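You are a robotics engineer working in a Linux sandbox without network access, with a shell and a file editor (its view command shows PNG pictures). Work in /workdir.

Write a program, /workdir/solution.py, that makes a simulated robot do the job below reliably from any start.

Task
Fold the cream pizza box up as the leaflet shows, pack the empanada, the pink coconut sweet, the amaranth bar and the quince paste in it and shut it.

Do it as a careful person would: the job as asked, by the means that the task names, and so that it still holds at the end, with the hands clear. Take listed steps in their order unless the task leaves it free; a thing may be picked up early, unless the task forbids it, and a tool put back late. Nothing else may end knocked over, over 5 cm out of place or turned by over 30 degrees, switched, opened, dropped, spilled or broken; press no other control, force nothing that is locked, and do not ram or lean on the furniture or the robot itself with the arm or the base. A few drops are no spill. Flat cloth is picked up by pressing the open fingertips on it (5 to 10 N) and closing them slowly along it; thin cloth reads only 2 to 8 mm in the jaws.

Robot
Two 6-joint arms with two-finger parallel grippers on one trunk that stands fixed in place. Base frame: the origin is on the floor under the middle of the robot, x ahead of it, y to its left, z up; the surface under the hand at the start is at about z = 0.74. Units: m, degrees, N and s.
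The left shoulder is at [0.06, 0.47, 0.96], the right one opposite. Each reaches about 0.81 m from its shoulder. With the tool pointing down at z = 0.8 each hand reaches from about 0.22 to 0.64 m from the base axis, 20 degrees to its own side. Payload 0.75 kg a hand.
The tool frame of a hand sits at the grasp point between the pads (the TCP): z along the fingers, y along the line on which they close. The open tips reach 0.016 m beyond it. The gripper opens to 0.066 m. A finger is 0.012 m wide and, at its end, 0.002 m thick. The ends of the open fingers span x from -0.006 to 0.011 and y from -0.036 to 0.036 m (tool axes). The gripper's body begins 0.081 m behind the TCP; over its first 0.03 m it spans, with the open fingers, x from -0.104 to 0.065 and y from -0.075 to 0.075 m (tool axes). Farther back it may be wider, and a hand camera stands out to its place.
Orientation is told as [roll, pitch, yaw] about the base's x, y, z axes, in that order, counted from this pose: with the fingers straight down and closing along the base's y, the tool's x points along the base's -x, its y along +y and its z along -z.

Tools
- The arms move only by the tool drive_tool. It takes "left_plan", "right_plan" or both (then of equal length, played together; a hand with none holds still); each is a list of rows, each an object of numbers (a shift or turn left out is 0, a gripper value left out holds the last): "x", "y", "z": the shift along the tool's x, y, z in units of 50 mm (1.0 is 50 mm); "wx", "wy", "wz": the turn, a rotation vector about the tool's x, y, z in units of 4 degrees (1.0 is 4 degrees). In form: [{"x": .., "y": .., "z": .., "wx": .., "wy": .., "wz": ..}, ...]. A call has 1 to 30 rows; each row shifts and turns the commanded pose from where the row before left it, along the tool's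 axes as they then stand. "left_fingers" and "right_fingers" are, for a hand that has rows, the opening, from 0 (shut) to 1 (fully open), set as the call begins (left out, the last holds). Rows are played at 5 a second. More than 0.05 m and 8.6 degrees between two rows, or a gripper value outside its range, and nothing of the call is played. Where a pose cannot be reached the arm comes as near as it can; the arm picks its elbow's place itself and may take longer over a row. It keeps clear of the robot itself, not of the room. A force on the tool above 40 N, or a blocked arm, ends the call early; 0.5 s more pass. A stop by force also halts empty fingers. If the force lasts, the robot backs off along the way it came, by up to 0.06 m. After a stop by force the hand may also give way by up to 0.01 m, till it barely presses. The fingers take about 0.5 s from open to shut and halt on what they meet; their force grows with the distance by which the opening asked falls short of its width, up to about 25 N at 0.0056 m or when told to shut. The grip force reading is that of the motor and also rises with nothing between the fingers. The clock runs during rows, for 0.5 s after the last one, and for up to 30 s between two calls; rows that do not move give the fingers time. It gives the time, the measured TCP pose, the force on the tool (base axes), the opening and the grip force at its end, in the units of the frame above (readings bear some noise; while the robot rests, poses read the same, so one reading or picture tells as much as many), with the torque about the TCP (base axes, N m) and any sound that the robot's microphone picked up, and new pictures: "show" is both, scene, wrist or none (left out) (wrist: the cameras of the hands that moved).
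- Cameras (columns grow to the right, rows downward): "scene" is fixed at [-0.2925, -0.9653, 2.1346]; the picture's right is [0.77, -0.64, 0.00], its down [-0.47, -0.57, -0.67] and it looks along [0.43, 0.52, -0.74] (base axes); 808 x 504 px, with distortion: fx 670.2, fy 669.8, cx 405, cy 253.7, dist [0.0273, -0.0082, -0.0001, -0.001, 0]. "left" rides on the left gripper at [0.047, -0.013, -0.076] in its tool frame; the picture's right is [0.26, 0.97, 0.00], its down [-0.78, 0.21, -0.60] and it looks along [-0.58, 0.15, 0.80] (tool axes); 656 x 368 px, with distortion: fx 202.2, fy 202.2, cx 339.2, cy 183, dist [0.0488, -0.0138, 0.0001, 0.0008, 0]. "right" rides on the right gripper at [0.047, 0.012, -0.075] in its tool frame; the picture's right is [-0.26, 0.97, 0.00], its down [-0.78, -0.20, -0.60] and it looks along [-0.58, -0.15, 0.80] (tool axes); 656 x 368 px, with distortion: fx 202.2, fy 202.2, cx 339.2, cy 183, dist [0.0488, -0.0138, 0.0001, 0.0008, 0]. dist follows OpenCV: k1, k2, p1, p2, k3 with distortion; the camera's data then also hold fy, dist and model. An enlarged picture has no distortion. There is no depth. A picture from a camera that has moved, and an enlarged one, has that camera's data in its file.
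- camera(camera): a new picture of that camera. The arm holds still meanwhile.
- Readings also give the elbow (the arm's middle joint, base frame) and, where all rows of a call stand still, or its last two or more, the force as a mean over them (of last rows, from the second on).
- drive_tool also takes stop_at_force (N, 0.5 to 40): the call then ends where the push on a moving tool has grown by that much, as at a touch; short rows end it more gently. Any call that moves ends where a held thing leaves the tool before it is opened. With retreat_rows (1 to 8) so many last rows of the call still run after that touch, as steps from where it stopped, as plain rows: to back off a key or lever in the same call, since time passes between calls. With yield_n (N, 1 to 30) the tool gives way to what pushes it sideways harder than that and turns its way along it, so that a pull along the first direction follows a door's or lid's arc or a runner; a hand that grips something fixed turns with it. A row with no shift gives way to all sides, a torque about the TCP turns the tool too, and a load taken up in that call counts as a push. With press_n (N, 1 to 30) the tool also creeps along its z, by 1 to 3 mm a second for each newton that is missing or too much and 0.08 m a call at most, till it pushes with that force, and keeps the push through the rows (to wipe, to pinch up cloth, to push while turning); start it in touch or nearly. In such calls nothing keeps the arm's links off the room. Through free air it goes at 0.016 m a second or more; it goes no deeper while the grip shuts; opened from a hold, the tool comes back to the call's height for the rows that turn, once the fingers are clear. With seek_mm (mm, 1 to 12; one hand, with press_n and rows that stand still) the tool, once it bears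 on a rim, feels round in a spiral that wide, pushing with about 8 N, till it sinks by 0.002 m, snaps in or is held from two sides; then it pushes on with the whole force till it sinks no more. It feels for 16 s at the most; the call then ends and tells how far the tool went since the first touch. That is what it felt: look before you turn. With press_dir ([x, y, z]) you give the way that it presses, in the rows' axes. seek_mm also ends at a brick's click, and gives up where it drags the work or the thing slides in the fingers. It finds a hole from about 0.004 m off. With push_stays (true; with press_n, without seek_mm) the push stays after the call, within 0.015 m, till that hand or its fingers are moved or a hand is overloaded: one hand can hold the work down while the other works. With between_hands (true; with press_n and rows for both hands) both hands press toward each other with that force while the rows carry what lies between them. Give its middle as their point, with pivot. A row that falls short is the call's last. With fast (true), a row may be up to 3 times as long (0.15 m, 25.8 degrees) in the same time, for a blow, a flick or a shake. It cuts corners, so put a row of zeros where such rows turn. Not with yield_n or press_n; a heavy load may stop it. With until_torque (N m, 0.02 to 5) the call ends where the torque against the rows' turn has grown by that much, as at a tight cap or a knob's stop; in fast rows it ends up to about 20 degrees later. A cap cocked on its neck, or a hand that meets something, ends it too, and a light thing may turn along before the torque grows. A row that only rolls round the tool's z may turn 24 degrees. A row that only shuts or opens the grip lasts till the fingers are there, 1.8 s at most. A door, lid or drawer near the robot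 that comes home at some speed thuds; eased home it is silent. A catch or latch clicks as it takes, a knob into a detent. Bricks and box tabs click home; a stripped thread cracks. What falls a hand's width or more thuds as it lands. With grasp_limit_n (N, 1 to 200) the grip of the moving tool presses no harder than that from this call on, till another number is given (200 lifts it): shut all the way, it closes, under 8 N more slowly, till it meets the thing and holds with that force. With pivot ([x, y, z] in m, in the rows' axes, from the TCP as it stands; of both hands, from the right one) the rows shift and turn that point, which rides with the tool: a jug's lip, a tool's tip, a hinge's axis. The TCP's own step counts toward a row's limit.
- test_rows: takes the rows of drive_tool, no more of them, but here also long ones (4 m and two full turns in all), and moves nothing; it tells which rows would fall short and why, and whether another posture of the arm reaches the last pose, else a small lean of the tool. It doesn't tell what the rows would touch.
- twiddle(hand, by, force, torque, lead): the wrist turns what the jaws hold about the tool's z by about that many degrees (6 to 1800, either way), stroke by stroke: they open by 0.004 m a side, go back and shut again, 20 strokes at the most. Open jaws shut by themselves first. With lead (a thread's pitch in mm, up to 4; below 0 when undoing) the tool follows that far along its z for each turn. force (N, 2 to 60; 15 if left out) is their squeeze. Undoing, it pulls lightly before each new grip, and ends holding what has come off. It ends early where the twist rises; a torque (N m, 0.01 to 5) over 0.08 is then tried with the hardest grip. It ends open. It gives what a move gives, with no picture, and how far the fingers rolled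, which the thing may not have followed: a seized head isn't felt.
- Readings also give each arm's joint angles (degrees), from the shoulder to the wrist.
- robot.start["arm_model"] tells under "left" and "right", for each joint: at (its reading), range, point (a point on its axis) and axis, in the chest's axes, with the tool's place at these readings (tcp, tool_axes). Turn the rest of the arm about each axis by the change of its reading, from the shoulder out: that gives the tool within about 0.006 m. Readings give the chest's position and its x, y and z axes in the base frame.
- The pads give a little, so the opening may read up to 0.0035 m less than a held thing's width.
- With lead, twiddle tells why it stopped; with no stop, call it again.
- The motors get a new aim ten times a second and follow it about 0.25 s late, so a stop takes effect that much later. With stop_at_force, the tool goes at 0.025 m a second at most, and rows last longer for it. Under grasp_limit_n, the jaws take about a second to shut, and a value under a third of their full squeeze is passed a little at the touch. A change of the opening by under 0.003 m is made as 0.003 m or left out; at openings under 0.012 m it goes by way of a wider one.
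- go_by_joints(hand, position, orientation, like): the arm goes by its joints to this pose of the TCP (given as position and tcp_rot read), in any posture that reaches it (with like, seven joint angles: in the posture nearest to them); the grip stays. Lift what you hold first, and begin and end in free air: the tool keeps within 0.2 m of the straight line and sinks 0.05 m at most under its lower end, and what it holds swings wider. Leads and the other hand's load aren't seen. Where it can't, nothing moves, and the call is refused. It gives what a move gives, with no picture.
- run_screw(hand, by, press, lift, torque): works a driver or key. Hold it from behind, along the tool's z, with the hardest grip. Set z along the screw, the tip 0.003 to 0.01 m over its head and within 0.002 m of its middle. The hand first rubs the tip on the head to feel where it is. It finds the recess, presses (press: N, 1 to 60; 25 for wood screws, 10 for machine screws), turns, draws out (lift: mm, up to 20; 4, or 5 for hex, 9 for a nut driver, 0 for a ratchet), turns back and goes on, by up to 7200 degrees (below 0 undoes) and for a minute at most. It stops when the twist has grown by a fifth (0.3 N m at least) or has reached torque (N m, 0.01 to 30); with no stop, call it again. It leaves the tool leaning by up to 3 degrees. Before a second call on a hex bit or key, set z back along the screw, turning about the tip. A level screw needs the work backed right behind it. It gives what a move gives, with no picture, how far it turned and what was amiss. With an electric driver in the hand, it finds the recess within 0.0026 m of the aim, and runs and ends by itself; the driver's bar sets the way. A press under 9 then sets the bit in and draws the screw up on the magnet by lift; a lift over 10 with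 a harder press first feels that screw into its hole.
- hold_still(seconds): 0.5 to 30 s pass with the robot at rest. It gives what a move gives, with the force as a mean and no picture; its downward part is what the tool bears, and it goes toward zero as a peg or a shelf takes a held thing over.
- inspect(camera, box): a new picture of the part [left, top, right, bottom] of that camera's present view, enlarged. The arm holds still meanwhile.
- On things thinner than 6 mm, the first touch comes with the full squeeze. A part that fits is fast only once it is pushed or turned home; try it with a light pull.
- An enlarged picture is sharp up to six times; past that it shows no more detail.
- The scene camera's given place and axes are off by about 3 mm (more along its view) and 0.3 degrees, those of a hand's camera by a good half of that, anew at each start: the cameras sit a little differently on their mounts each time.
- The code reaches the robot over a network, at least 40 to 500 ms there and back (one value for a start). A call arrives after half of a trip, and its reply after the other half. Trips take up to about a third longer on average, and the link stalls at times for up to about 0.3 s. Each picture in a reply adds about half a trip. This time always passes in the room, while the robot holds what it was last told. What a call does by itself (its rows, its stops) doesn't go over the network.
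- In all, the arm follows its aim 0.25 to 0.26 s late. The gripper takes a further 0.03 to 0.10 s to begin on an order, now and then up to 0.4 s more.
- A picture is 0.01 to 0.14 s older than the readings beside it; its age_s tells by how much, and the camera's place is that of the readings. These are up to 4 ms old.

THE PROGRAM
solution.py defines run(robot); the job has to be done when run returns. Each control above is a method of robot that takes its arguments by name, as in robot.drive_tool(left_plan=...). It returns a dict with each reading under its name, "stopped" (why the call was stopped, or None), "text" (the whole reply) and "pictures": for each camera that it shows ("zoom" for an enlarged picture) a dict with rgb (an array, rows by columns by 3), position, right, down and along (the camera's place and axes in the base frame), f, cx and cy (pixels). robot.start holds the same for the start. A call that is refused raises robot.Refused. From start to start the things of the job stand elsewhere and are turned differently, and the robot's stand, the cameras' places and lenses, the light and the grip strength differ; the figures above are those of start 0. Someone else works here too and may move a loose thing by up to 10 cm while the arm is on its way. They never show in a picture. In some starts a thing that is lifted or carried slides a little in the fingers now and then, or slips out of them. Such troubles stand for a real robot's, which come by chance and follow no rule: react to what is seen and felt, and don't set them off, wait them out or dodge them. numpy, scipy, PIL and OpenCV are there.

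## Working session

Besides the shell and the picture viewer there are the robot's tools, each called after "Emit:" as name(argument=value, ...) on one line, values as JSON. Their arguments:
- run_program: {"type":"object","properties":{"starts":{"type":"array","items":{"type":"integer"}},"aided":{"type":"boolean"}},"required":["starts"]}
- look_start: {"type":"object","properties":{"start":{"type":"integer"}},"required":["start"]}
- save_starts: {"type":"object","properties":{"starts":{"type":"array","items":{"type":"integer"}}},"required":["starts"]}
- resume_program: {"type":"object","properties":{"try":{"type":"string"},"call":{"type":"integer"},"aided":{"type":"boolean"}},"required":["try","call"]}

Start 0 reads:
time: 0.0
left_position: [0.2889, -0.0151, 0.9449]
left_tcp_rot: [0.8, 0.3, -0.2]
left_ft_force: [1.5, 0.3, 0.9]
left_ft_torque: [0.02, 0.01, 0.02]
left_grip_width: 0.066
left_grasp_force: 0.1
left_joint angles: [64.7, 40.3, 0.0, 50.7, 0.0, 89.8, 64.5]
left_elbow: [0.162, 0.253, 1.15]
right_position: [0.3137, -0.4219, 1.0118]
right_tcp_rot: [0.0, 0.4, 0.1]
right_ft_force: [-0.1, 0.6, -0.5]
right_ft_torque: [-0.05, 0.01, 0.01]
right_grip_width: 0.066
right_grasp_force: 0.1
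right_joint angles: [10.7, -17.9, 0.0, 117.9, 0.0, 80.4, 10.5]
right_elbow: [0.0249, -0.477, 1.2642]
chest position: [0.0, -0.0, 0.96]
chest axes: [[1.0, 0.0, 0.0], [0.0, 1.0, 0.0], [0.0, 0.0, 1.0]]
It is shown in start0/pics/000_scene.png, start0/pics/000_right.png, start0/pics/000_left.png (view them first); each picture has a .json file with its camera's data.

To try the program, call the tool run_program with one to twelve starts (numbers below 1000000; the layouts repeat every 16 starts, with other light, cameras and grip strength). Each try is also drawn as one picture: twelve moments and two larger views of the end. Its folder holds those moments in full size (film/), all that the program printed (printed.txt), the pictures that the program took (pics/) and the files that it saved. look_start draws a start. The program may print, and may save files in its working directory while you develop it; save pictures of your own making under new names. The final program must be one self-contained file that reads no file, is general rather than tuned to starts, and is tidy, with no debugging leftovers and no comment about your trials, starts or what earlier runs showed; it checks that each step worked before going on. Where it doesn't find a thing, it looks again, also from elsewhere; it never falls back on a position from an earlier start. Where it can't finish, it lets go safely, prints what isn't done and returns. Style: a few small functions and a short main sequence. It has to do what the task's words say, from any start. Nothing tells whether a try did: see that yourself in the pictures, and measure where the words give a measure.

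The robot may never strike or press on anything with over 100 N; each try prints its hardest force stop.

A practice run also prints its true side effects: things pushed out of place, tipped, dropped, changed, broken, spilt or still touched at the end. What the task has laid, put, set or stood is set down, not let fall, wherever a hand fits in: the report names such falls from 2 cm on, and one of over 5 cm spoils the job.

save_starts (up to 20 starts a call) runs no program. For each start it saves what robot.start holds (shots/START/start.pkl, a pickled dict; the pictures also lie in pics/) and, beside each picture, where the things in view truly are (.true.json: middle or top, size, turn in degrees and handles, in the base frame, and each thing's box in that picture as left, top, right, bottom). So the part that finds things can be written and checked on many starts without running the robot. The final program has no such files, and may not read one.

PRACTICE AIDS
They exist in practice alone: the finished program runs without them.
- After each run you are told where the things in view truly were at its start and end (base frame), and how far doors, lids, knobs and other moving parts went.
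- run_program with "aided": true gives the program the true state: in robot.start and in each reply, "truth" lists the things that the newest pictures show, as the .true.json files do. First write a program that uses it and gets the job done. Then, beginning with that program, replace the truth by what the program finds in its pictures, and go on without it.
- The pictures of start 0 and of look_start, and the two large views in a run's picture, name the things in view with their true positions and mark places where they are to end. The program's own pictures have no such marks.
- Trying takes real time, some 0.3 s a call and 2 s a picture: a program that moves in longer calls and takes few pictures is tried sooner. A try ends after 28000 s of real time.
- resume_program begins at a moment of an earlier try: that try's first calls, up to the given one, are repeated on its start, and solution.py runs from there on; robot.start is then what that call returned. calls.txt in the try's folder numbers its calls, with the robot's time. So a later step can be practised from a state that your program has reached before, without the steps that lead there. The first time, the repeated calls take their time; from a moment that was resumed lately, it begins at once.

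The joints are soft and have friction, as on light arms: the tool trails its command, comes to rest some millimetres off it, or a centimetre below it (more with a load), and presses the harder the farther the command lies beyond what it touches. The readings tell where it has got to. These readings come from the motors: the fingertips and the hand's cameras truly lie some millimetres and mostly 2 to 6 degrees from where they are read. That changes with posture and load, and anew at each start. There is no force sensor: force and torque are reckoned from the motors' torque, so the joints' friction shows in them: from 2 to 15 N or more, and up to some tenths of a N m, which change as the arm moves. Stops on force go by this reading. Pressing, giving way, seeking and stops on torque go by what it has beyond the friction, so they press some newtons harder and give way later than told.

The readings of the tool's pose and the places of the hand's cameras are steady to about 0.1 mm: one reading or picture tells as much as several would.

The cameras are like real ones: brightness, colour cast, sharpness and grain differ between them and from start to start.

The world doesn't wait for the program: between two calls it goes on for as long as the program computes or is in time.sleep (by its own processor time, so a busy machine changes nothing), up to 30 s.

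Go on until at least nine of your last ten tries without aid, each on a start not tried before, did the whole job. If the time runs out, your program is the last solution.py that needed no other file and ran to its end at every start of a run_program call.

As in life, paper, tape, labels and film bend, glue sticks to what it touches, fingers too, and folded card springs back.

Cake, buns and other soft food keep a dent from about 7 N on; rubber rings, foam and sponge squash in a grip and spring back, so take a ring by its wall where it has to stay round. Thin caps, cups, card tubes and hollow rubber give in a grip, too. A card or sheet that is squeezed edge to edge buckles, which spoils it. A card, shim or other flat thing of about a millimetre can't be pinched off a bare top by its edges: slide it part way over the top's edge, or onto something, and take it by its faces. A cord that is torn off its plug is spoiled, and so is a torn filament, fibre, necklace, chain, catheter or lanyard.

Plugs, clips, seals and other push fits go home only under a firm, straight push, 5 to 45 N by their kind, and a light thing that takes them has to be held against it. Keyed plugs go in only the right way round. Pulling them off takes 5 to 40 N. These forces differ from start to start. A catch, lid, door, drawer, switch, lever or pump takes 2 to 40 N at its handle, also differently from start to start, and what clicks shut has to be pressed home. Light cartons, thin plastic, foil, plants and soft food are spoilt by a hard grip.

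```bash
cd /workdir; ls -laR . | head -50; cat start0/pics/*.json; nproc; free -g; python3 -c "import cv2, scipy, numpy; print(cv2.__version__, scipy.__version__, numpy.__version__)"; pip list 2>/dev/null
```

```text
.:
total 16
drwxr-xr-x  4 agent agent 4096 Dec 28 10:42 .
drwxr-xr-x 22 root  root  4096 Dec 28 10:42 ..
drwxr-xr-x  2 agent agent 4096 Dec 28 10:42 pics
drwxr-xr-x  3 agent agent 4096 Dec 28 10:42 start0

./pics:
total 8
drwxr-xr-x 2 agent agent 4096 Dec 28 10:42 .
drwxr-xr-x 4 agent agent 4096 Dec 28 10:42 ..

./start0:
total 12
drwxr-xr-x 3 agent agent 4096 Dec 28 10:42 .
drwxr-xr-x 4 agent agent 4096 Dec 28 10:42 ..
drwxr-xr-x 2 agent agent 4096 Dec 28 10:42 pics

./start0/pics:
total 1424
drwxr-xr-x 2 agent agent   4096 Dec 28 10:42 .
drwxr-xr-x 3 agent agent   4096 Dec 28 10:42 ..
-rw-r--r-- 1 agent agent    274 Jan  1  1970 000_left.json
-rw-r--r-- 1 agent agent 377242 Jan  1  1970 000_left.png
-rw-r--r-- 1 agent agent    278 Jan  1  1970 000_right.json
-rw-r--r-- 1 agent agent 324597 Jan  1  1970 000_right.png
-rw-r--r-- 1 agent agent    279 Jan  1  1970 000_scene.json
-rw-r--r-- 1 agent agent 725852 Jan  1  1970 000_scene.png
{"position": [0.2418, -0.0281, 1.0201], "right": [-0.253, 0.9674, 0.0146], "down": [0.7795, 0.1949, 0.5954], "along": [0.573, 0.162, -0.8034], "f": 202.2, "cx": 339.2, "cy": 183.0, "fy": 202.2, "dist": [0.0488, -0.0138, 0.0001, 0.0008, 0], "model": "radial", "age_s": 0.111}{"position": [0.2667, -0.4097, 1.0869], "right": [0.2535, 0.9673, -0.0025], "down": [0.7805, -0.2029, 0.5912], "along": [0.5714, -0.1519, -0.8064], "f": 202.2, "cx": 339.2, "cy": 183.0, "fy": 202.2, "dist": [0.0488, -0.0138, 0.0001, 0.0008, 0], "model": "radial", "age_s": 0.11}{"position": [-0.2925, -0.9653, 2.1346], "right": [0.7719, -0.6357, 0.0], "down":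 [-0.4697, -0.5703, -0.6738], "along": [0.4284, 0.5201, -0.7389], "f": 670.2, "cx": 405.0, "cy": 253.7, "fy": 669.8, "dist": [0.0273, -0.0082, -0.0001, -0.001, 0], "model": "radial", "age_s": 0.092}2
               total        used        free      shared  buff/cache   available
Mem:               3           0           3           0           0           3
Swap:              0           0           0
4.12.0 1.16.1 2.3.5
```

View /workdir/start0/pics/000_scene.png

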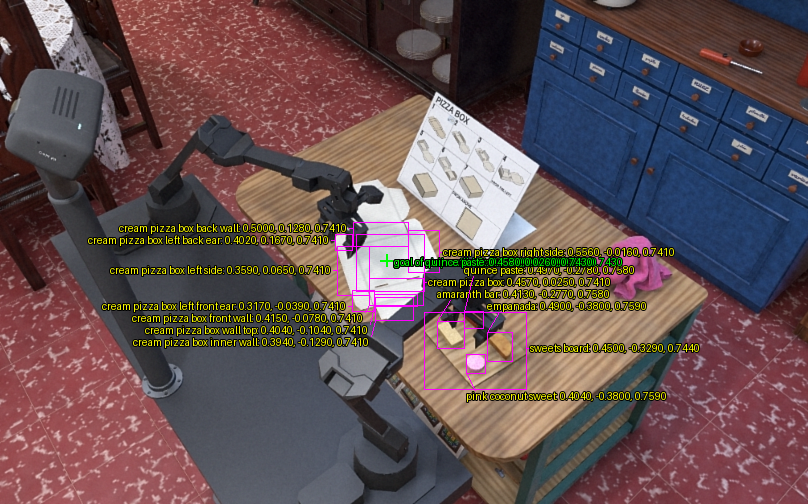

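View /workdir/start0/pics/000_right.png

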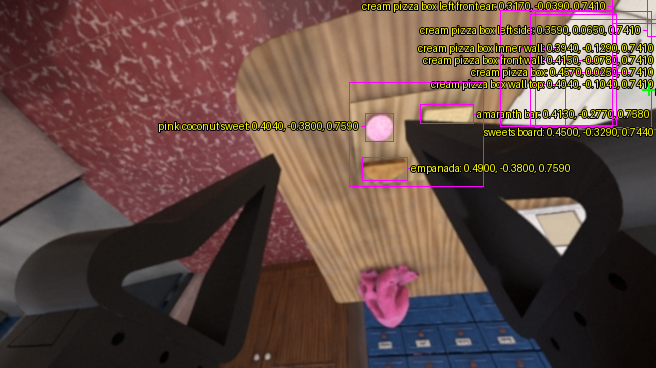

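View /workdir/start0/pics/000_left.png

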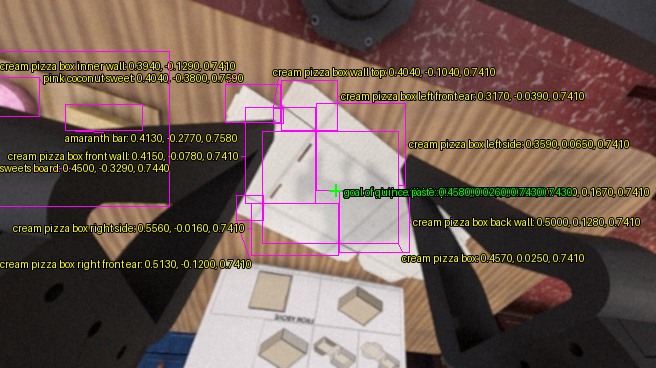

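Emit:
save_starts(starts=[0,1,2,3,4,5,6,7,8,9,10,11,12,13,14,15])

```text
shots/0: start.pkl, pics/000_scene.true.json, pics/000_right.true.json, pics/000_left.true.json
shots/1: start.pkl, pics/000_scene.true.json, pics/000_right.true.json, pics/000_left.true.json
shots/2: start.pkl, pics/000_scene.true.json, pics/000_right.true.json, pics/000_left.true.json
shots/3: start.pkl, pics/000_scene.true.json, pics/000_right.true.json, pics/000_left.true.json
shots/4: start.pkl, pics/000_scene.true.json, pics/000_right.true.json, pics/000_left.true.json
shots/5: start.pkl, pics/000_scene.true.json, pics/000_right.true.json, pics/000_left.true.json
shots/6: start.pkl, pics/000_scene.true.json, pics/000_right.true.json, pics/000_left.true.json
shots/7: start.pkl, pics/000_scene.true.json, pics/000_right.true.json, pics/000_left.true.json
shots/8: start.pkl, pics/000_scene.true.json, pics/000_right.true.json, pics/000_left.true.json
shots/9: start.pkl, pics/000_scene.true.json, pics/000_right.true.json, pics/000_left.true.json
shots/10: start.pkl, pics/000_scene.true.json, pics/000_right.true.json, pics/000_left.true.json
shots/11: start.pkl, pics/000_scene.true.json, pics/000_right.true.json, pics/000_left.true.json
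shots/12: start.pkl, pics/000_scene.true.json, pics/000_right.true.json, pics/000_left.true.json
shots/13: start.pkl, pics/000_scene.true.json, pics/000_right.true.json, pics/000_left.true.json
shots/14: start.pkl, pics/000_scene.true.json, pics/000_right.true.json, pics/000_left.true.json
shots/15: start.pkl, pics/000_scene.true.json, pics/000_right.true.json, pics/000_left.true.json
```

```bash
cd /workdir; ls -R shots/0; python3 -c "
import pickle, json
d=pickle.load(open('shots/0/start.pkl','rb'))
for k,v in d.items():
    if k=='pictures':
        for c,p in v.items():
            print(c,{a:(b.shape if hasattr(b,'shape') and a=='rgb' else b) for a,b in p.items()})
    else: print(k,':',v)
"; cat shots/0/pics/000_scene.true.json
```

```text
shots/0:
pics
start.pkl

shots/0/pics:
000_left.json
000_left.png
000_left.true.json
000_right.json
000_right.png
000_right.true.json
000_scene.json
000_scene.png
000_scene.true.json
stopped : None
text : time: 0.0
left_position: [0.2889, -0.0151, 0.9449]
left_tcp_rot: [0.8, 0.3, -0.2]
left_ft_force: [1.5, 0.3, 0.9]
left_ft_torque: [0.02, 0.01, 0.02]
left_grip_width: 0.066
left_grasp_force: 0.1
left_joint angles: [64.7, 40.3, 0.0, 50.7, 0.0, 89.8, 64.5]
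left_elbow: [0.162, 0.253, 1.15]
right_position: [0.3137, -0.4219, 1.0118]
right_tcp_rot: [0.0, 0.4, 0.1]
right_ft_force: [-0.1, 0.6, -0.5]
right_ft_torque: [-0.05, 0.01, 0.01]
right_grip_width: 0.066
right_grasp_force: 0.1
right_joint angles: [10.7, -17.9, 0.0, 117.9, 0.0, 80.4, 10.5]
right_elbow: [0.0249, -0.477, 1.2642]
chest position: [0.0, -0.0, 0.96]
chest axes: [[1.0, 0.0, 0.0], [0.0, 1.0, 0.0], [0.0, 0.0, 1.0]]
time : 0.0
left_position : [0.2889, -0.0151, 0.9449]
left_tcp_rot : [0.8, 0.3, -0.2]
left_ft_force : [1.5, 0.3, 0.9]
left_ft_torque : [0.02, 0.01, 0.02]
left_grip_width : 0.066
left_grasp_force : 0.1
left_joint angles : [64.7, 40.3, 0.0, 50.7, 0.0, 89.8, 64.5]
left_elbow : [0.162, 0.253, 1.15]
right_position : [0.3137, -0.4219, 1.0118]
right_tcp_rot : [0.0, 0.4, 0.1]
right_ft_force : [-0.1, 0.6, -0.5]
right_ft_torque : [-0.05, 0.01, 0.01]
right_grip_width : 0.066
right_grasp_force : 0.1
right_joint angles : [10.7, -17.9, 0.0, 117.9, 0.0, 80.4, 10.5]
right_elbow : [0.0249, -0.477, 1.2642]
chest position : [0.0, -0.0, 0.96]
chest axes : [[1.0, 0.0, 0.0], [0.0, 1.0, 0.0], [0.0, 0.0, 1.0]]
scene {'position': array([-0.2925, -0.9653,  2.1346]), 'right': array([ 0.7719, -0.6357,  0.    ]), 'down': array([-0.4697, -0.5703, -0.6738]), 'along': array([ 0.4284,  0.5201, -0.7389]), 'f': 670.2, 'cx': 405.0, 'cy': 253.7, 'fy': 669.8, 'dist': array([ 0.0273, -0.0082, -0.0001, -0.001 ,  0.    ]), 'model': 'radial', 'age_s': 0.092, 'rgb': (504, 808, 3)}
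right {'position': array([ 0.2667, -0.4097,  1.0869]), 'right': array([ 0.2535,  0.9673, -0.0025]), 'down': array([ 0.7805, -0.2029,  0.5912]), 'along': array([ 0.5714, -0.1519, -0.8064]), 'f': 202.2, 'cx': 339.2, 'cy': 183.0, 'fy': 202.2, 'dist': array([ 0.0488, -0.0138,  0.0001,  0.0008,  0.    ]), 'model': 'radial', 'age_s': 0.11, 'rgb': (368, 656, 3)}
left {'position': array([ 0.2418, -0.0281,  1.0201]), 'right': array([-0.253 ,  0.9674,  0.0146]), 'down': array([0.7795, 0.1949, 0.5954]), 'along': array([ 0.573 ,  0.162 , -0.8034]), 'f': 202.2, 'cx': 339.2, 'cy': 183.0, 'fy': 202.2, 'dist': array([ 0.0488, -0.0138,  0.0001,  0.0008,  0.    ]), 'model': 'radial', 'age_s': 0.111, 'rgb': (368, 656, 3)}
arm_model : {'left': {'at': [64.74, 40.35, 0.0, 50.71, -0.01, 89.83, 64.52], 'range': [[-175.0, 175.0], [-104.0, 70.0], [0.0, 0.0], [2.0, 178.0], [-175.0, 175.0], [-105.0, 126.0], [-175.0, 175.0]], 'point': [[0.06, 0.47, -0.0481], [0.06, 0.47, 0.0], [0.06, 0.47, 0.0], [0.1622, 0.2533, 0.1901], [0.2476, 0.0725, 0.1864], [0.2902, -0.018, 0.1846], [0.2896, -0.0165, 0.0798]], 'axis': [[0.0, 0.0, -1.0], [0.9044, 0.4267, 0.0], [0.0, 0.0, 0.0], [0.9044, 0.4267, 0.0], [-0.4266, 0.9042, 0.0184], [0.9044, 0.4267, 0.0002], [0.0064, -0.0141, 0.9999]], 'slides': [False, False, False, False, False, False, False], 'tcp': [0.289, -0.0152, -0.0152], 'tool_axes': [[-1.0, 0.0031, 0.0056], [0.0032, 0.9999, 0.0141], [-0.0056, 0.0141, -0.9999]]}, 'right': {'at': [10.71, -17.93, 0.0, 117.95, 0.04, 80.44, 10.53], 'range': [[-175.0, 175.0], [-104.0, 70.0], [0.0, 0.0], [2.0, 178.0], [-175.0, 175.0], [-105.0, 126.0], [-175.0, 175.0]], 'point': [[0.06, -0.47, -0.048], [0.06, -0.47, 0.0], [0.06, -0.47, 0.0], [0.0249, -0.4766, 0.3038], [0.2184, -0.44, 0.269], [0.3152, -0.4218, 0.2516], [0.3144, -0.4218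, 0.1468]], 'axis': [[0.0, 0.0, 1.0], [-0.1858, 0.9826, 0.0], [0.0, 0.0, 0.0], [-0.1858, 0.9826, 0.0], [0.9676, 0.1829, -0.174], [-0.1857, 0.9826, 0.0006], [-0.0079, -0.0009, -1.0]], 'slides': [False, False, False, False, False, False, False], 'tcp': [0.3137, -0.4219, 0.0518], 'tool_axes': [[-1.0, -0.0022, 0.0071], [-0.0022, 1.0, -0.0009], [-0.0071, -0.0009, -1.0]]}}
{"time_s": 0.0, "things": [{"name": "cream pizza box", "centre": [0.457, 0.025, 0.741], "size": [0.163, 0.173, 0.003], "yaw": -22.0, "tilt": 0, "foot_top_z": [0.74, 0.743], "box": [356, 234, 424, 291]}, {"name": "empanada", "centre": [0.49, -0.38, 0.759], "size": [0.079, 0.037, 0.02], "yaw": -95.0, "tilt": 0, "foot_top_z": [0.749, 0.769], "box": [487, 332, 512, 361]}, {"name": "cream pizza box inside", "top": [0.458, 0.026, 0.743], "size": [0.136, 0.136], "yaw": -22.0}, {"name": "pink coconut sweet", "centre": [0.404, -0.38, 0.759], "size": [0.046, 0.046, 0.021], "yaw": 175.0, "tilt": 0, "foot_top_z": [0.749, 0.77], "box": [466, 354, 485, 373]}, {"name": "amaranth bar", "centre": [0.413, -0.277, 0.758], "size": [0.07, 0.036, 0.019], "yaw": -99.0, "tilt": 0, "foot_top_z": [0.749, 0.768], "box": [437, 321, 464, 348]}, {"name": "quince paste", "centre": [0.497, -0.278, 0.758], "size": [0.05, 0.036, 0.019], "yaw": -91.0, "tilt": 0, "foot_top_z": [0.749, 0.768], "box": [464, 311, 483, 328]}, {"name": "cream pizza box left front ear", "centre": [0.317, -0.039, 0.741], "handles": [[0.317, -0.064, 0.741]], "moves": "turns", "axis": [-0.92, 0.38, 0.0], "pivot": [0.327, -0.012, 0.741], "now": -0.0, "shut_open": [90.0, 0.0], "box": [352, 290, 374, 311]}, {"name": "cream pizza box left side", "centre": [0.359, 0.065, 0.741], "moves": "turns", "axis": [0.38, 0.92, 0.0], "pivot": [0.382, 0.056, 0.741], "now": 0.0, "shut_open":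 [90.0, 0.0], "box": [337, 246, 369, 295]}, {"name": "cream pizza box front wall", "centre": [0.415, -0.078, 0.741], "moves": "turns", "axis": [-0.92, 0.38, 0.0], "pivot": [0.424, -0.055, 0.741], "now": -0.0, "shut_open": [90.0, 0.0], "box": [369, 278, 423, 305]}, {"name": "cream pizza box wall top", "centre": [0.404, -0.104, 0.741], "moves": "turns", "axis": [-0.92, 0.38, 0.0], "pivot": [0.406, -0.101, 0.741], "now": -0.0, "shut_open": [90.0, 0.0], "box": [374, 294, 417, 306]}, {"name": "cream pizza box inner wall", "centre": [0.394, -0.129, 0.741], "handles": [[0.388, -0.144, 0.741]], "moves": "turns", "axis": [-0.92, 0.38, 0.0], "pivot": [0.403, -0.107, 0.741], "now": 0.0, "shut_open": [90.0, 0.0], "box": [375, 297, 413, 320]}, {"name": "cream pizza box left back ear", "centre": [0.402, 0.167, 0.741], "handles": [[0.419, 0.183, 0.741]], "moves": "turns", "axis": [0.92, -0.38, 0.0], "pivot": [0.39, 0.142, 0.741], "now": 0.0, "shut_open": [90.0, 0.0], "box": [335, 234, 352, 250]}, {"name": "sweets board", "centre": [0.45, -0.329, 0.744], "size": [0.17, 0.2, 0.009], "yaw": 175.0, "tilt": 0, "foot_top_z": [0.74, 0.749], "box": [424, 312, 526, 389]}, {"name": "cream pizza box right front ear", "centre": [0.513, -0.12, 0.741], "handles": [[0.5, -0.139, 0.741]], "moves": "turns", "axis": [-0.92, 0.38, 0.0], "pivot": [0.524, -0.093, 0.741], "now": -0.0, "shut_open": [90.0, 0.0]}, {"name": "cream pizza box back wall", "centre": [0.5, 0.128, 0.741], "moves": "turns", "axis": [0.92, -0.38, 0.0], "pivot": [0.49, 0.105, 0.741], "now": -0.0, "shut_open": [90.0, 0.0], "box": [353, 222, 408, 246]}, {"name": "cream pizza box right side", "centre": [0.556, -0.016, 0.741], "moves": "turns", "axis": [-0.38, -0.92, 0.0], "pivot": [0.533, -0.006, 0.741], "now": 0.0, "shut_open": [90.0, 0.0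], "box": [408, 230, 439, 272]}]}
```

```bash
cd /workdir; mkdir -p tmp; python3 -c "
import pickle, json, numpy as np, cv2
ims=[]
for s in range(16):
    d=pickle.load(open(f'shots/{s}/start.pkl','rb'))
    im=d['pictures']['scene']['rgb']
    ims.append(im)
    T={}
    for c in ['scene','left','right']:
        for t in json.load(open(f'shots/{s}/pics/000_{c}.true.json'))['things']:
            T[t['name']]=t
    print('---',s, d['left_position'], d['right_position'], d['pictures']['scene']['position'], im.shape, d['pictures']['left']['rgb'].shape, d['pictures']['left']['f'])
    for n,t in T.items():
        if 'size' in t: print('  ',n,t.get('centre',t.get('top')),t['size'],t['yaw'])
for k in range(4):
    g=np.vstack([np.hstack([cv2.resize(ims[k*4+i*2+j],(808,504)) for j in range(2)]) for i in range(2)])
    cv2.imwrite(f'tmp/scenes{k}.png',g[:,:,::-1])
"
```

```text
--- 0 [0.2889, -0.0151, 0.9449] [0.3137, -0.4219, 1.0118] [-0.2925 -0.9653  2.1346] (504, 808, 3) (368, 656, 3) 202.2
   cream pizza box [0.457, 0.025, 0.741] [0.163, 0.173, 0.003] -22.0
   empanada [0.49, -0.38, 0.759] [0.079, 0.037, 0.02] -95.0
   cream pizza box inside [0.458, 0.026, 0.743] [0.136, 0.136] -22.0
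   pink coconut sweet [0.404, -0.38, 0.759] [0.046, 0.046, 0.021] 175.0
   amaranth bar [0.413, -0.277, 0.758] [0.07, 0.036, 0.019] -99.0
   quince paste [0.497, -0.278, 0.758] [0.05, 0.036, 0.019] -91.0
   sweets board [0.45, -0.329, 0.744] [0.17, 0.2, 0.009] 175.0
--- 1 [0.352, 0.038, 0.9839] [0.3779, -0.3206, 0.9776] [0.0385 1.0373 1.5188] (504, 808, 3) (368, 656, 3) 202.2
   cream pizza box [0.428, 0.063, 0.741] [0.163, 0.173, 0.003] 1.0
   empanada [0.444, -0.359, 0.759] [0.079, 0.037, 0.02] -163.0
   cream pizza box inside [0.428, 0.065, 0.743] [0.136, 0.136] 1.0
   pink coconut sweet [0.413, -0.279, 0.759] [0.046, 0.046, 0.021] 107.0
   amaranth bar [0.512, -0.249, 0.758] [0.07, 0.036, 0.019] -167.0
   quince paste [0.542, -0.328, 0.758] [0.05, 0.036, 0.019] -159.0
   sweets board [0.478, -0.303, 0.744] [0.17, 0.2, 0.009] 107.0
--- 2 [0.3492, 0.0545, 0.9826] [0.4211, -0.3909, 0.9928] [-0.4916  0.858   2.1245] (504, 808, 3) (368, 656, 3) 202.2
   cream pizza box [0.419, 0.199, 0.741] [0.163, 0.173, 0.003] -2.0
   empanada [0.506, -0.229, 0.759] [0.079, 0.037, 0.02] 39.0
   cream pizza box inside [0.419, 0.2, 0.743] [0.136, 0.136] -2.0
   pink coconut sweet [0.566, -0.292, 0.759] [0.046, 0.046, 0.021] -51.0
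   amaranth bar [0.486, -0.357, 0.758] [0.07, 0.036, 0.019] 35.0
   quince paste [0.428, -0.296, 0.758] [0.05, 0.036, 0.019] 43.0
   sweets board [0.497, -0.294, 0.744] [0.17, 0.2, 0.009] -51.0
--- 3 [0.3489, 0.0607, 0.9741] [0.3705, -0.3449, 1.0401] [0.09   0.8313 1.1417] (504, 808, 3) (368, 656, 3) 202.2
   cream pizza box [0.431, 0.072, 0.741] [0.163, 0.173, 0.003] 29.0
   empanada [0.427, -0.345, 0.759] [0.079, 0.037, 0.02] -157.0
   cream pizza box inside [0.43, 0.074, 0.743] [0.136, 0.136] 29.0
   pink coconut sweet [0.387, -0.268, 0.759] [0.046, 0.046, 0.021] 113.0
   amaranth bar [0.482, -0.228, 0.758] [0.07, 0.036, 0.019] -161.0
   quince paste [0.521, -0.303, 0.758] [0.05, 0.036, 0.019] -153.0
   sweets board [0.454, -0.285, 0.744] [0.17, 0.2, 0.009] 113.0
--- 4 [0.2897, 0.0156, 1.0357] [0.3627, -0.3113, 1.0199] [0.1019 0.5599 1.5419] (504, 808, 3) (368, 656, 3) 202.2
   cream pizza box [0.463, 0.035, 0.741] [0.163, 0.173, 0.003] 4.0
   empanada [0.485, -0.31, 0.759] [0.079, 0.037, 0.02] -37.0
   cream pizza box inside [0.463, 0.037, 0.743] [0.136, 0.136] 4.0
   pink coconut sweet [0.439, -0.384, 0.759] [0.046, 0.046, 0.021] -127.0
   amaranth bar [0.357, -0.323, 0.758] [0.07, 0.036, 0.019] -41.0
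   quince paste [0.401, -0.251, 0.758] [0.05, 0.036, 0.019] -33.0
   sweets board [0.42, -0.317, 0.744] [0.17, 0.2, 0.009] -127.0
--- 5 [0.2852, 0.0523, 1.0684] [0.3271, -0.3068, 1.0024] [ 0.3962 -0.5672  1.6574] (504, 808, 3) (368, 656, 3) 202.2
   cream pizza box [0.449, 0.079, 0.741] [0.163, 0.173, 0.003] 15.0
   empanada [0.457, -0.247, 0.759] [0.079, 0.037, 0.02] 40.0
   cream pizza box inside [0.449, 0.081, 0.743] [0.136, 0.136] 15.0
   pink coconut sweet [0.517, -0.309, 0.759] [0.046, 0.046, 0.021] -50.0
   amaranth bar [0.438, -0.375, 0.758] [0.07, 0.036, 0.019] 36.0
   quince paste [0.379, -0.314, 0.758] [0.05, 0.036, 0.019] 44.0
   sweets board [0.448, -0.312, 0.744] [0.17, 0.2, 0.009] -50.0
--- 6 [0.3539, 0.0125, 0.9755] [0.3509, -0.3176, 0.9794] [-0.1328 -0.7052  1.7893] (504, 808, 3) (368, 656, 3) 202.2
   cream pizza box [0.402, 0.051, 0.741] [0.163, 0.173, 0.003] 5.0
   empanada [0.54, -0.337, 0.759] [0.079, 0.037, 0.02] -75.0
   cream pizza box inside [0.402, 0.053, 0.743] [0.136, 0.136] 5.0
   pink coconut sweet [0.458, -0.366, 0.759] [0.046, 0.046, 0.021] -165.0
   amaranth bar [0.431, -0.267, 0.758] [0.07, 0.036, 0.019] -79.0
   quince paste [0.51, -0.238, 0.758] [0.05, 0.036, 0.019] -71.0
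   sweets board [0.484, -0.302, 0.744] [0.17, 0.2, 0.009] -165.0
--- 7 [0.3533, 0.019, 0.9716] [0.3664, -0.3311, 1.0733] [-0.1883  0.4173  1.5844] (504, 808, 3) (368, 656, 3) 202.2
   cream pizza box [0.465, 0.104, 0.741] [0.163, 0.173, 0.003] 1.0
   empanada [0.337, -0.304, 0.759] [0.079, 0.037, 0.02] -177.0
   cream pizza box inside [0.465, 0.106, 0.743] [0.136, 0.136] 1.0
   pink coconut sweet [0.326, -0.218, 0.759] [0.046, 0.046, 0.021] 93.0
   amaranth bar [0.429, -0.213, 0.758] [0.07, 0.036, 0.019] 179.0
   quince paste [0.44, -0.296, 0.758] [0.05, 0.036, 0.019] -173.0
   sweets board [0.383, -0.257, 0.744] [0.17, 0.2, 0.009] 93.0
--- 8 [0.3502, 0.05, 1.0168] [0.3692, -0.4032, 1.0683] [-0.48    1.0905  1.8467] (504, 808, 3) (368, 656, 3) 202.2
   cream pizza box [0.471, 0.051, 0.741] [0.163, 0.173, 0.003] 9.0
   empanada [0.388, -0.271, 0.759] [0.079, 0.037, 0.02] 93.0
   cream pizza box inside [0.471, 0.053, 0.743] [0.136, 0.136] 9.0
   pink coconut sweet [0.474, -0.259, 0.759] [0.046, 0.046, 0.021] 3.0
   amaranth bar [0.48, -0.362, 0.758] [0.07, 0.036, 0.019] 89.0
   quince paste [0.396, -0.374, 0.758] [0.05, 0.036, 0.019] 97.0
   sweets board [0.435, -0.316, 0.744] [0.17, 0.2, 0.009] 3.0
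--- 9 [0.2872, 0.0423, 1.0724] [0.4063, -0.3221, 0.9767] [0.0589 0.9638 1.5969] (504, 808, 3) (368, 656, 3) 202.2
   cream pizza box [0.399, 0.026, 0.741] [0.163, 0.173, 0.003] -8.0
   empanada [0.413, -0.248, 0.759] [0.079, 0.037, 0.02] 102.0
   cream pizza box inside [0.399, 0.028, 0.743] [0.136, 0.136] -8.0
   pink coconut sweet [0.496, -0.224, 0.759] [0.046, 0.046, 0.021] 12.0
   amaranth bar [0.517, -0.325, 0.758] [0.07, 0.036, 0.019] 98.0
   quince paste [0.436, -0.348, 0.758] [0.05, 0.036, 0.019] 106.0
   sweets board [0.466, -0.286, 0.744] [0.17, 0.2, 0.009] 12.0
--- 10 [0.2807, 0.0721, 1.0543] [0.3767, -0.2801, 0.9951] [0.339  0.8546 1.5326] (504, 808, 3) (368, 656, 3) 202.2
   cream pizza box [0.517, 0.189, 0.741] [0.163, 0.173, 0.003] -29.0
   empanada [0.442, -0.297, 0.759] [0.079, 0.037, 0.02] 152.0
   cream pizza box inside [0.518, 0.19, 0.743] [0.136, 0.136] -29.0
   pink coconut sweet [0.477, -0.217, 0.759] [0.046, 0.046, 0.021] 62.0
   amaranth bar [0.568, -0.266, 0.758] [0.07, 0.036, 0.019] 148.0
   quince paste [0.534, -0.343, 0.758] [0.05, 0.036, 0.019] 156.0
   sweets board [0.505, -0.28, 0.744] [0.17, 0.2, 0.009] 62.0
--- 11 [0.2901, 0.0004, 1.0456] [0.3326, -0.3093, 1.0241] [ 0.0623 -0.5004  1.5965] (504, 808, 3) (368, 656, 3) 202.2
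   cream pizza box [0.382, 0.055, 0.741] [0.163, 0.173, 0.003] 52.0
   empanada [0.377, -0.336, 0.759] [0.079, 0.037, 0.02] 178.0
   cream pizza box inside [0.381, 0.056, 0.743] [0.136, 0.136] 52.0
   pink coconut sweet [0.374, -0.249, 0.759] [0.046, 0.046, 0.021] 88.0
   amaranth bar [0.477, -0.253, 0.758] [0.07, 0.036, 0.019] 174.0
   quince paste [0.48, -0.337, 0.758] [0.05, 0.036, 0.019] -178.0
   sweets board [0.427, -0.293, 0.744] [0.17, 0.2, 0.009] 88.0
--- 12 [0.3516, 0.045, 1.0243] [0.3993, -0.4157, 0.972] [-0.0884 -0.4282  1.6082] (504, 808, 3) (368, 656, 3) 202.2
   cream pizza box [0.461, 0.041, 0.741] [0.163, 0.173, 0.003] -8.0
   empanada [0.463, -0.394, 0.759] [0.079, 0.037, 0.02] -104.0
   cream pizza box inside [0.461, 0.043, 0.743] [0.136, 0.136] -8.0
   pink coconut sweet [0.377, -0.381, 0.759] [0.046, 0.046, 0.021] 166.0
   amaranth bar [0.401, -0.281, 0.758] [0.07, 0.036, 0.019] -108.0
   quince paste [0.484, -0.294, 0.758] [0.05, 0.036, 0.019] -100.0
   sweets board [0.431, -0.337, 0.744] [0.17, 0.2, 0.009] 166.0
--- 13 [0.2859, 0.0499, 1.0421] [0.3401, -0.3162, 1.0478] [ 0.1313 -1.0064  2.2203] (504, 808, 3) (368, 656, 3) 202.2
   cream pizza box [0.435, 0.091, 0.741] [0.163, 0.173, 0.003] 31.0
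   empanada [0.476, -0.284, 0.759] [0.079, 0.037, 0.02] 117.0
   cream pizza box inside [0.434, 0.093, 0.743] [0.136, 0.136] 31.0
   pink coconut sweet [0.549, -0.238, 0.759] [0.046, 0.046, 0.021] 27.0
   amaranth bar [0.597, -0.33, 0.758] [0.07, 0.036, 0.019] 113.0
   quince paste [0.525, -0.374, 0.758] [0.05, 0.036, 0.019] 121.0
   sweets board [0.537, -0.306, 0.744] [0.17, 0.2, 0.009] 27.0
--- 14 [0.3467, 0.0712, 0.9906] [0.4667, -0.3807, 1.0032] [-0.3083  0.542   1.8269] (504, 808, 3) (368, 656, 3) 202.2
   cream pizza box [0.423, 0.105, 0.741] [0.163, 0.173, 0.003] -15.0
   empanada [0.554, -0.321, 0.759] [0.079, 0.037, 0.02] -60.0
   cream pizza box inside [0.423, 0.107, 0.743] [0.136, 0.136] -15.0
   pink coconut sweet [0.482, -0.37, 0.759] [0.046, 0.046, 0.021] -150.0
   amaranth bar [0.432, -0.28, 0.758] [0.07, 0.036, 0.019] -64.0
   quince paste [0.501, -0.233, 0.758] [0.05, 0.036, 0.019] -56.0
   sweets board [0.492, -0.301, 0.744] [0.17, 0.2, 0.009] -150.0
--- 15 [0.2874, -0.0334, 0.9442] [0.264, -0.3607, 1.0044] [ 0.1701 -1.1203  1.5565] (504, 808, 3) (368, 656, 3) 202.2
   cream pizza box [0.432, 0.029, 0.741] [0.163, 0.173, 0.003] 24.0
   empanada [0.419, -0.283, 0.759] [0.079, 0.037, 0.02] 46.0
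   cream pizza box inside [0.431, 0.03, 0.743] [0.136, 0.136] 24.0
   pink coconut sweet [0.486, -0.339, 0.759] [0.046, 0.046, 0.021] -44.0
   amaranth bar [0.414, -0.413, 0.758] [0.07, 0.036, 0.019] 42.0
   quince paste [0.349, -0.359, 0.758] [0.05, 0.036, 0.019] 50.0
   sweets board [0.418, -0.349, 0.744] [0.17, 0.2, 0.009] -44.0
```

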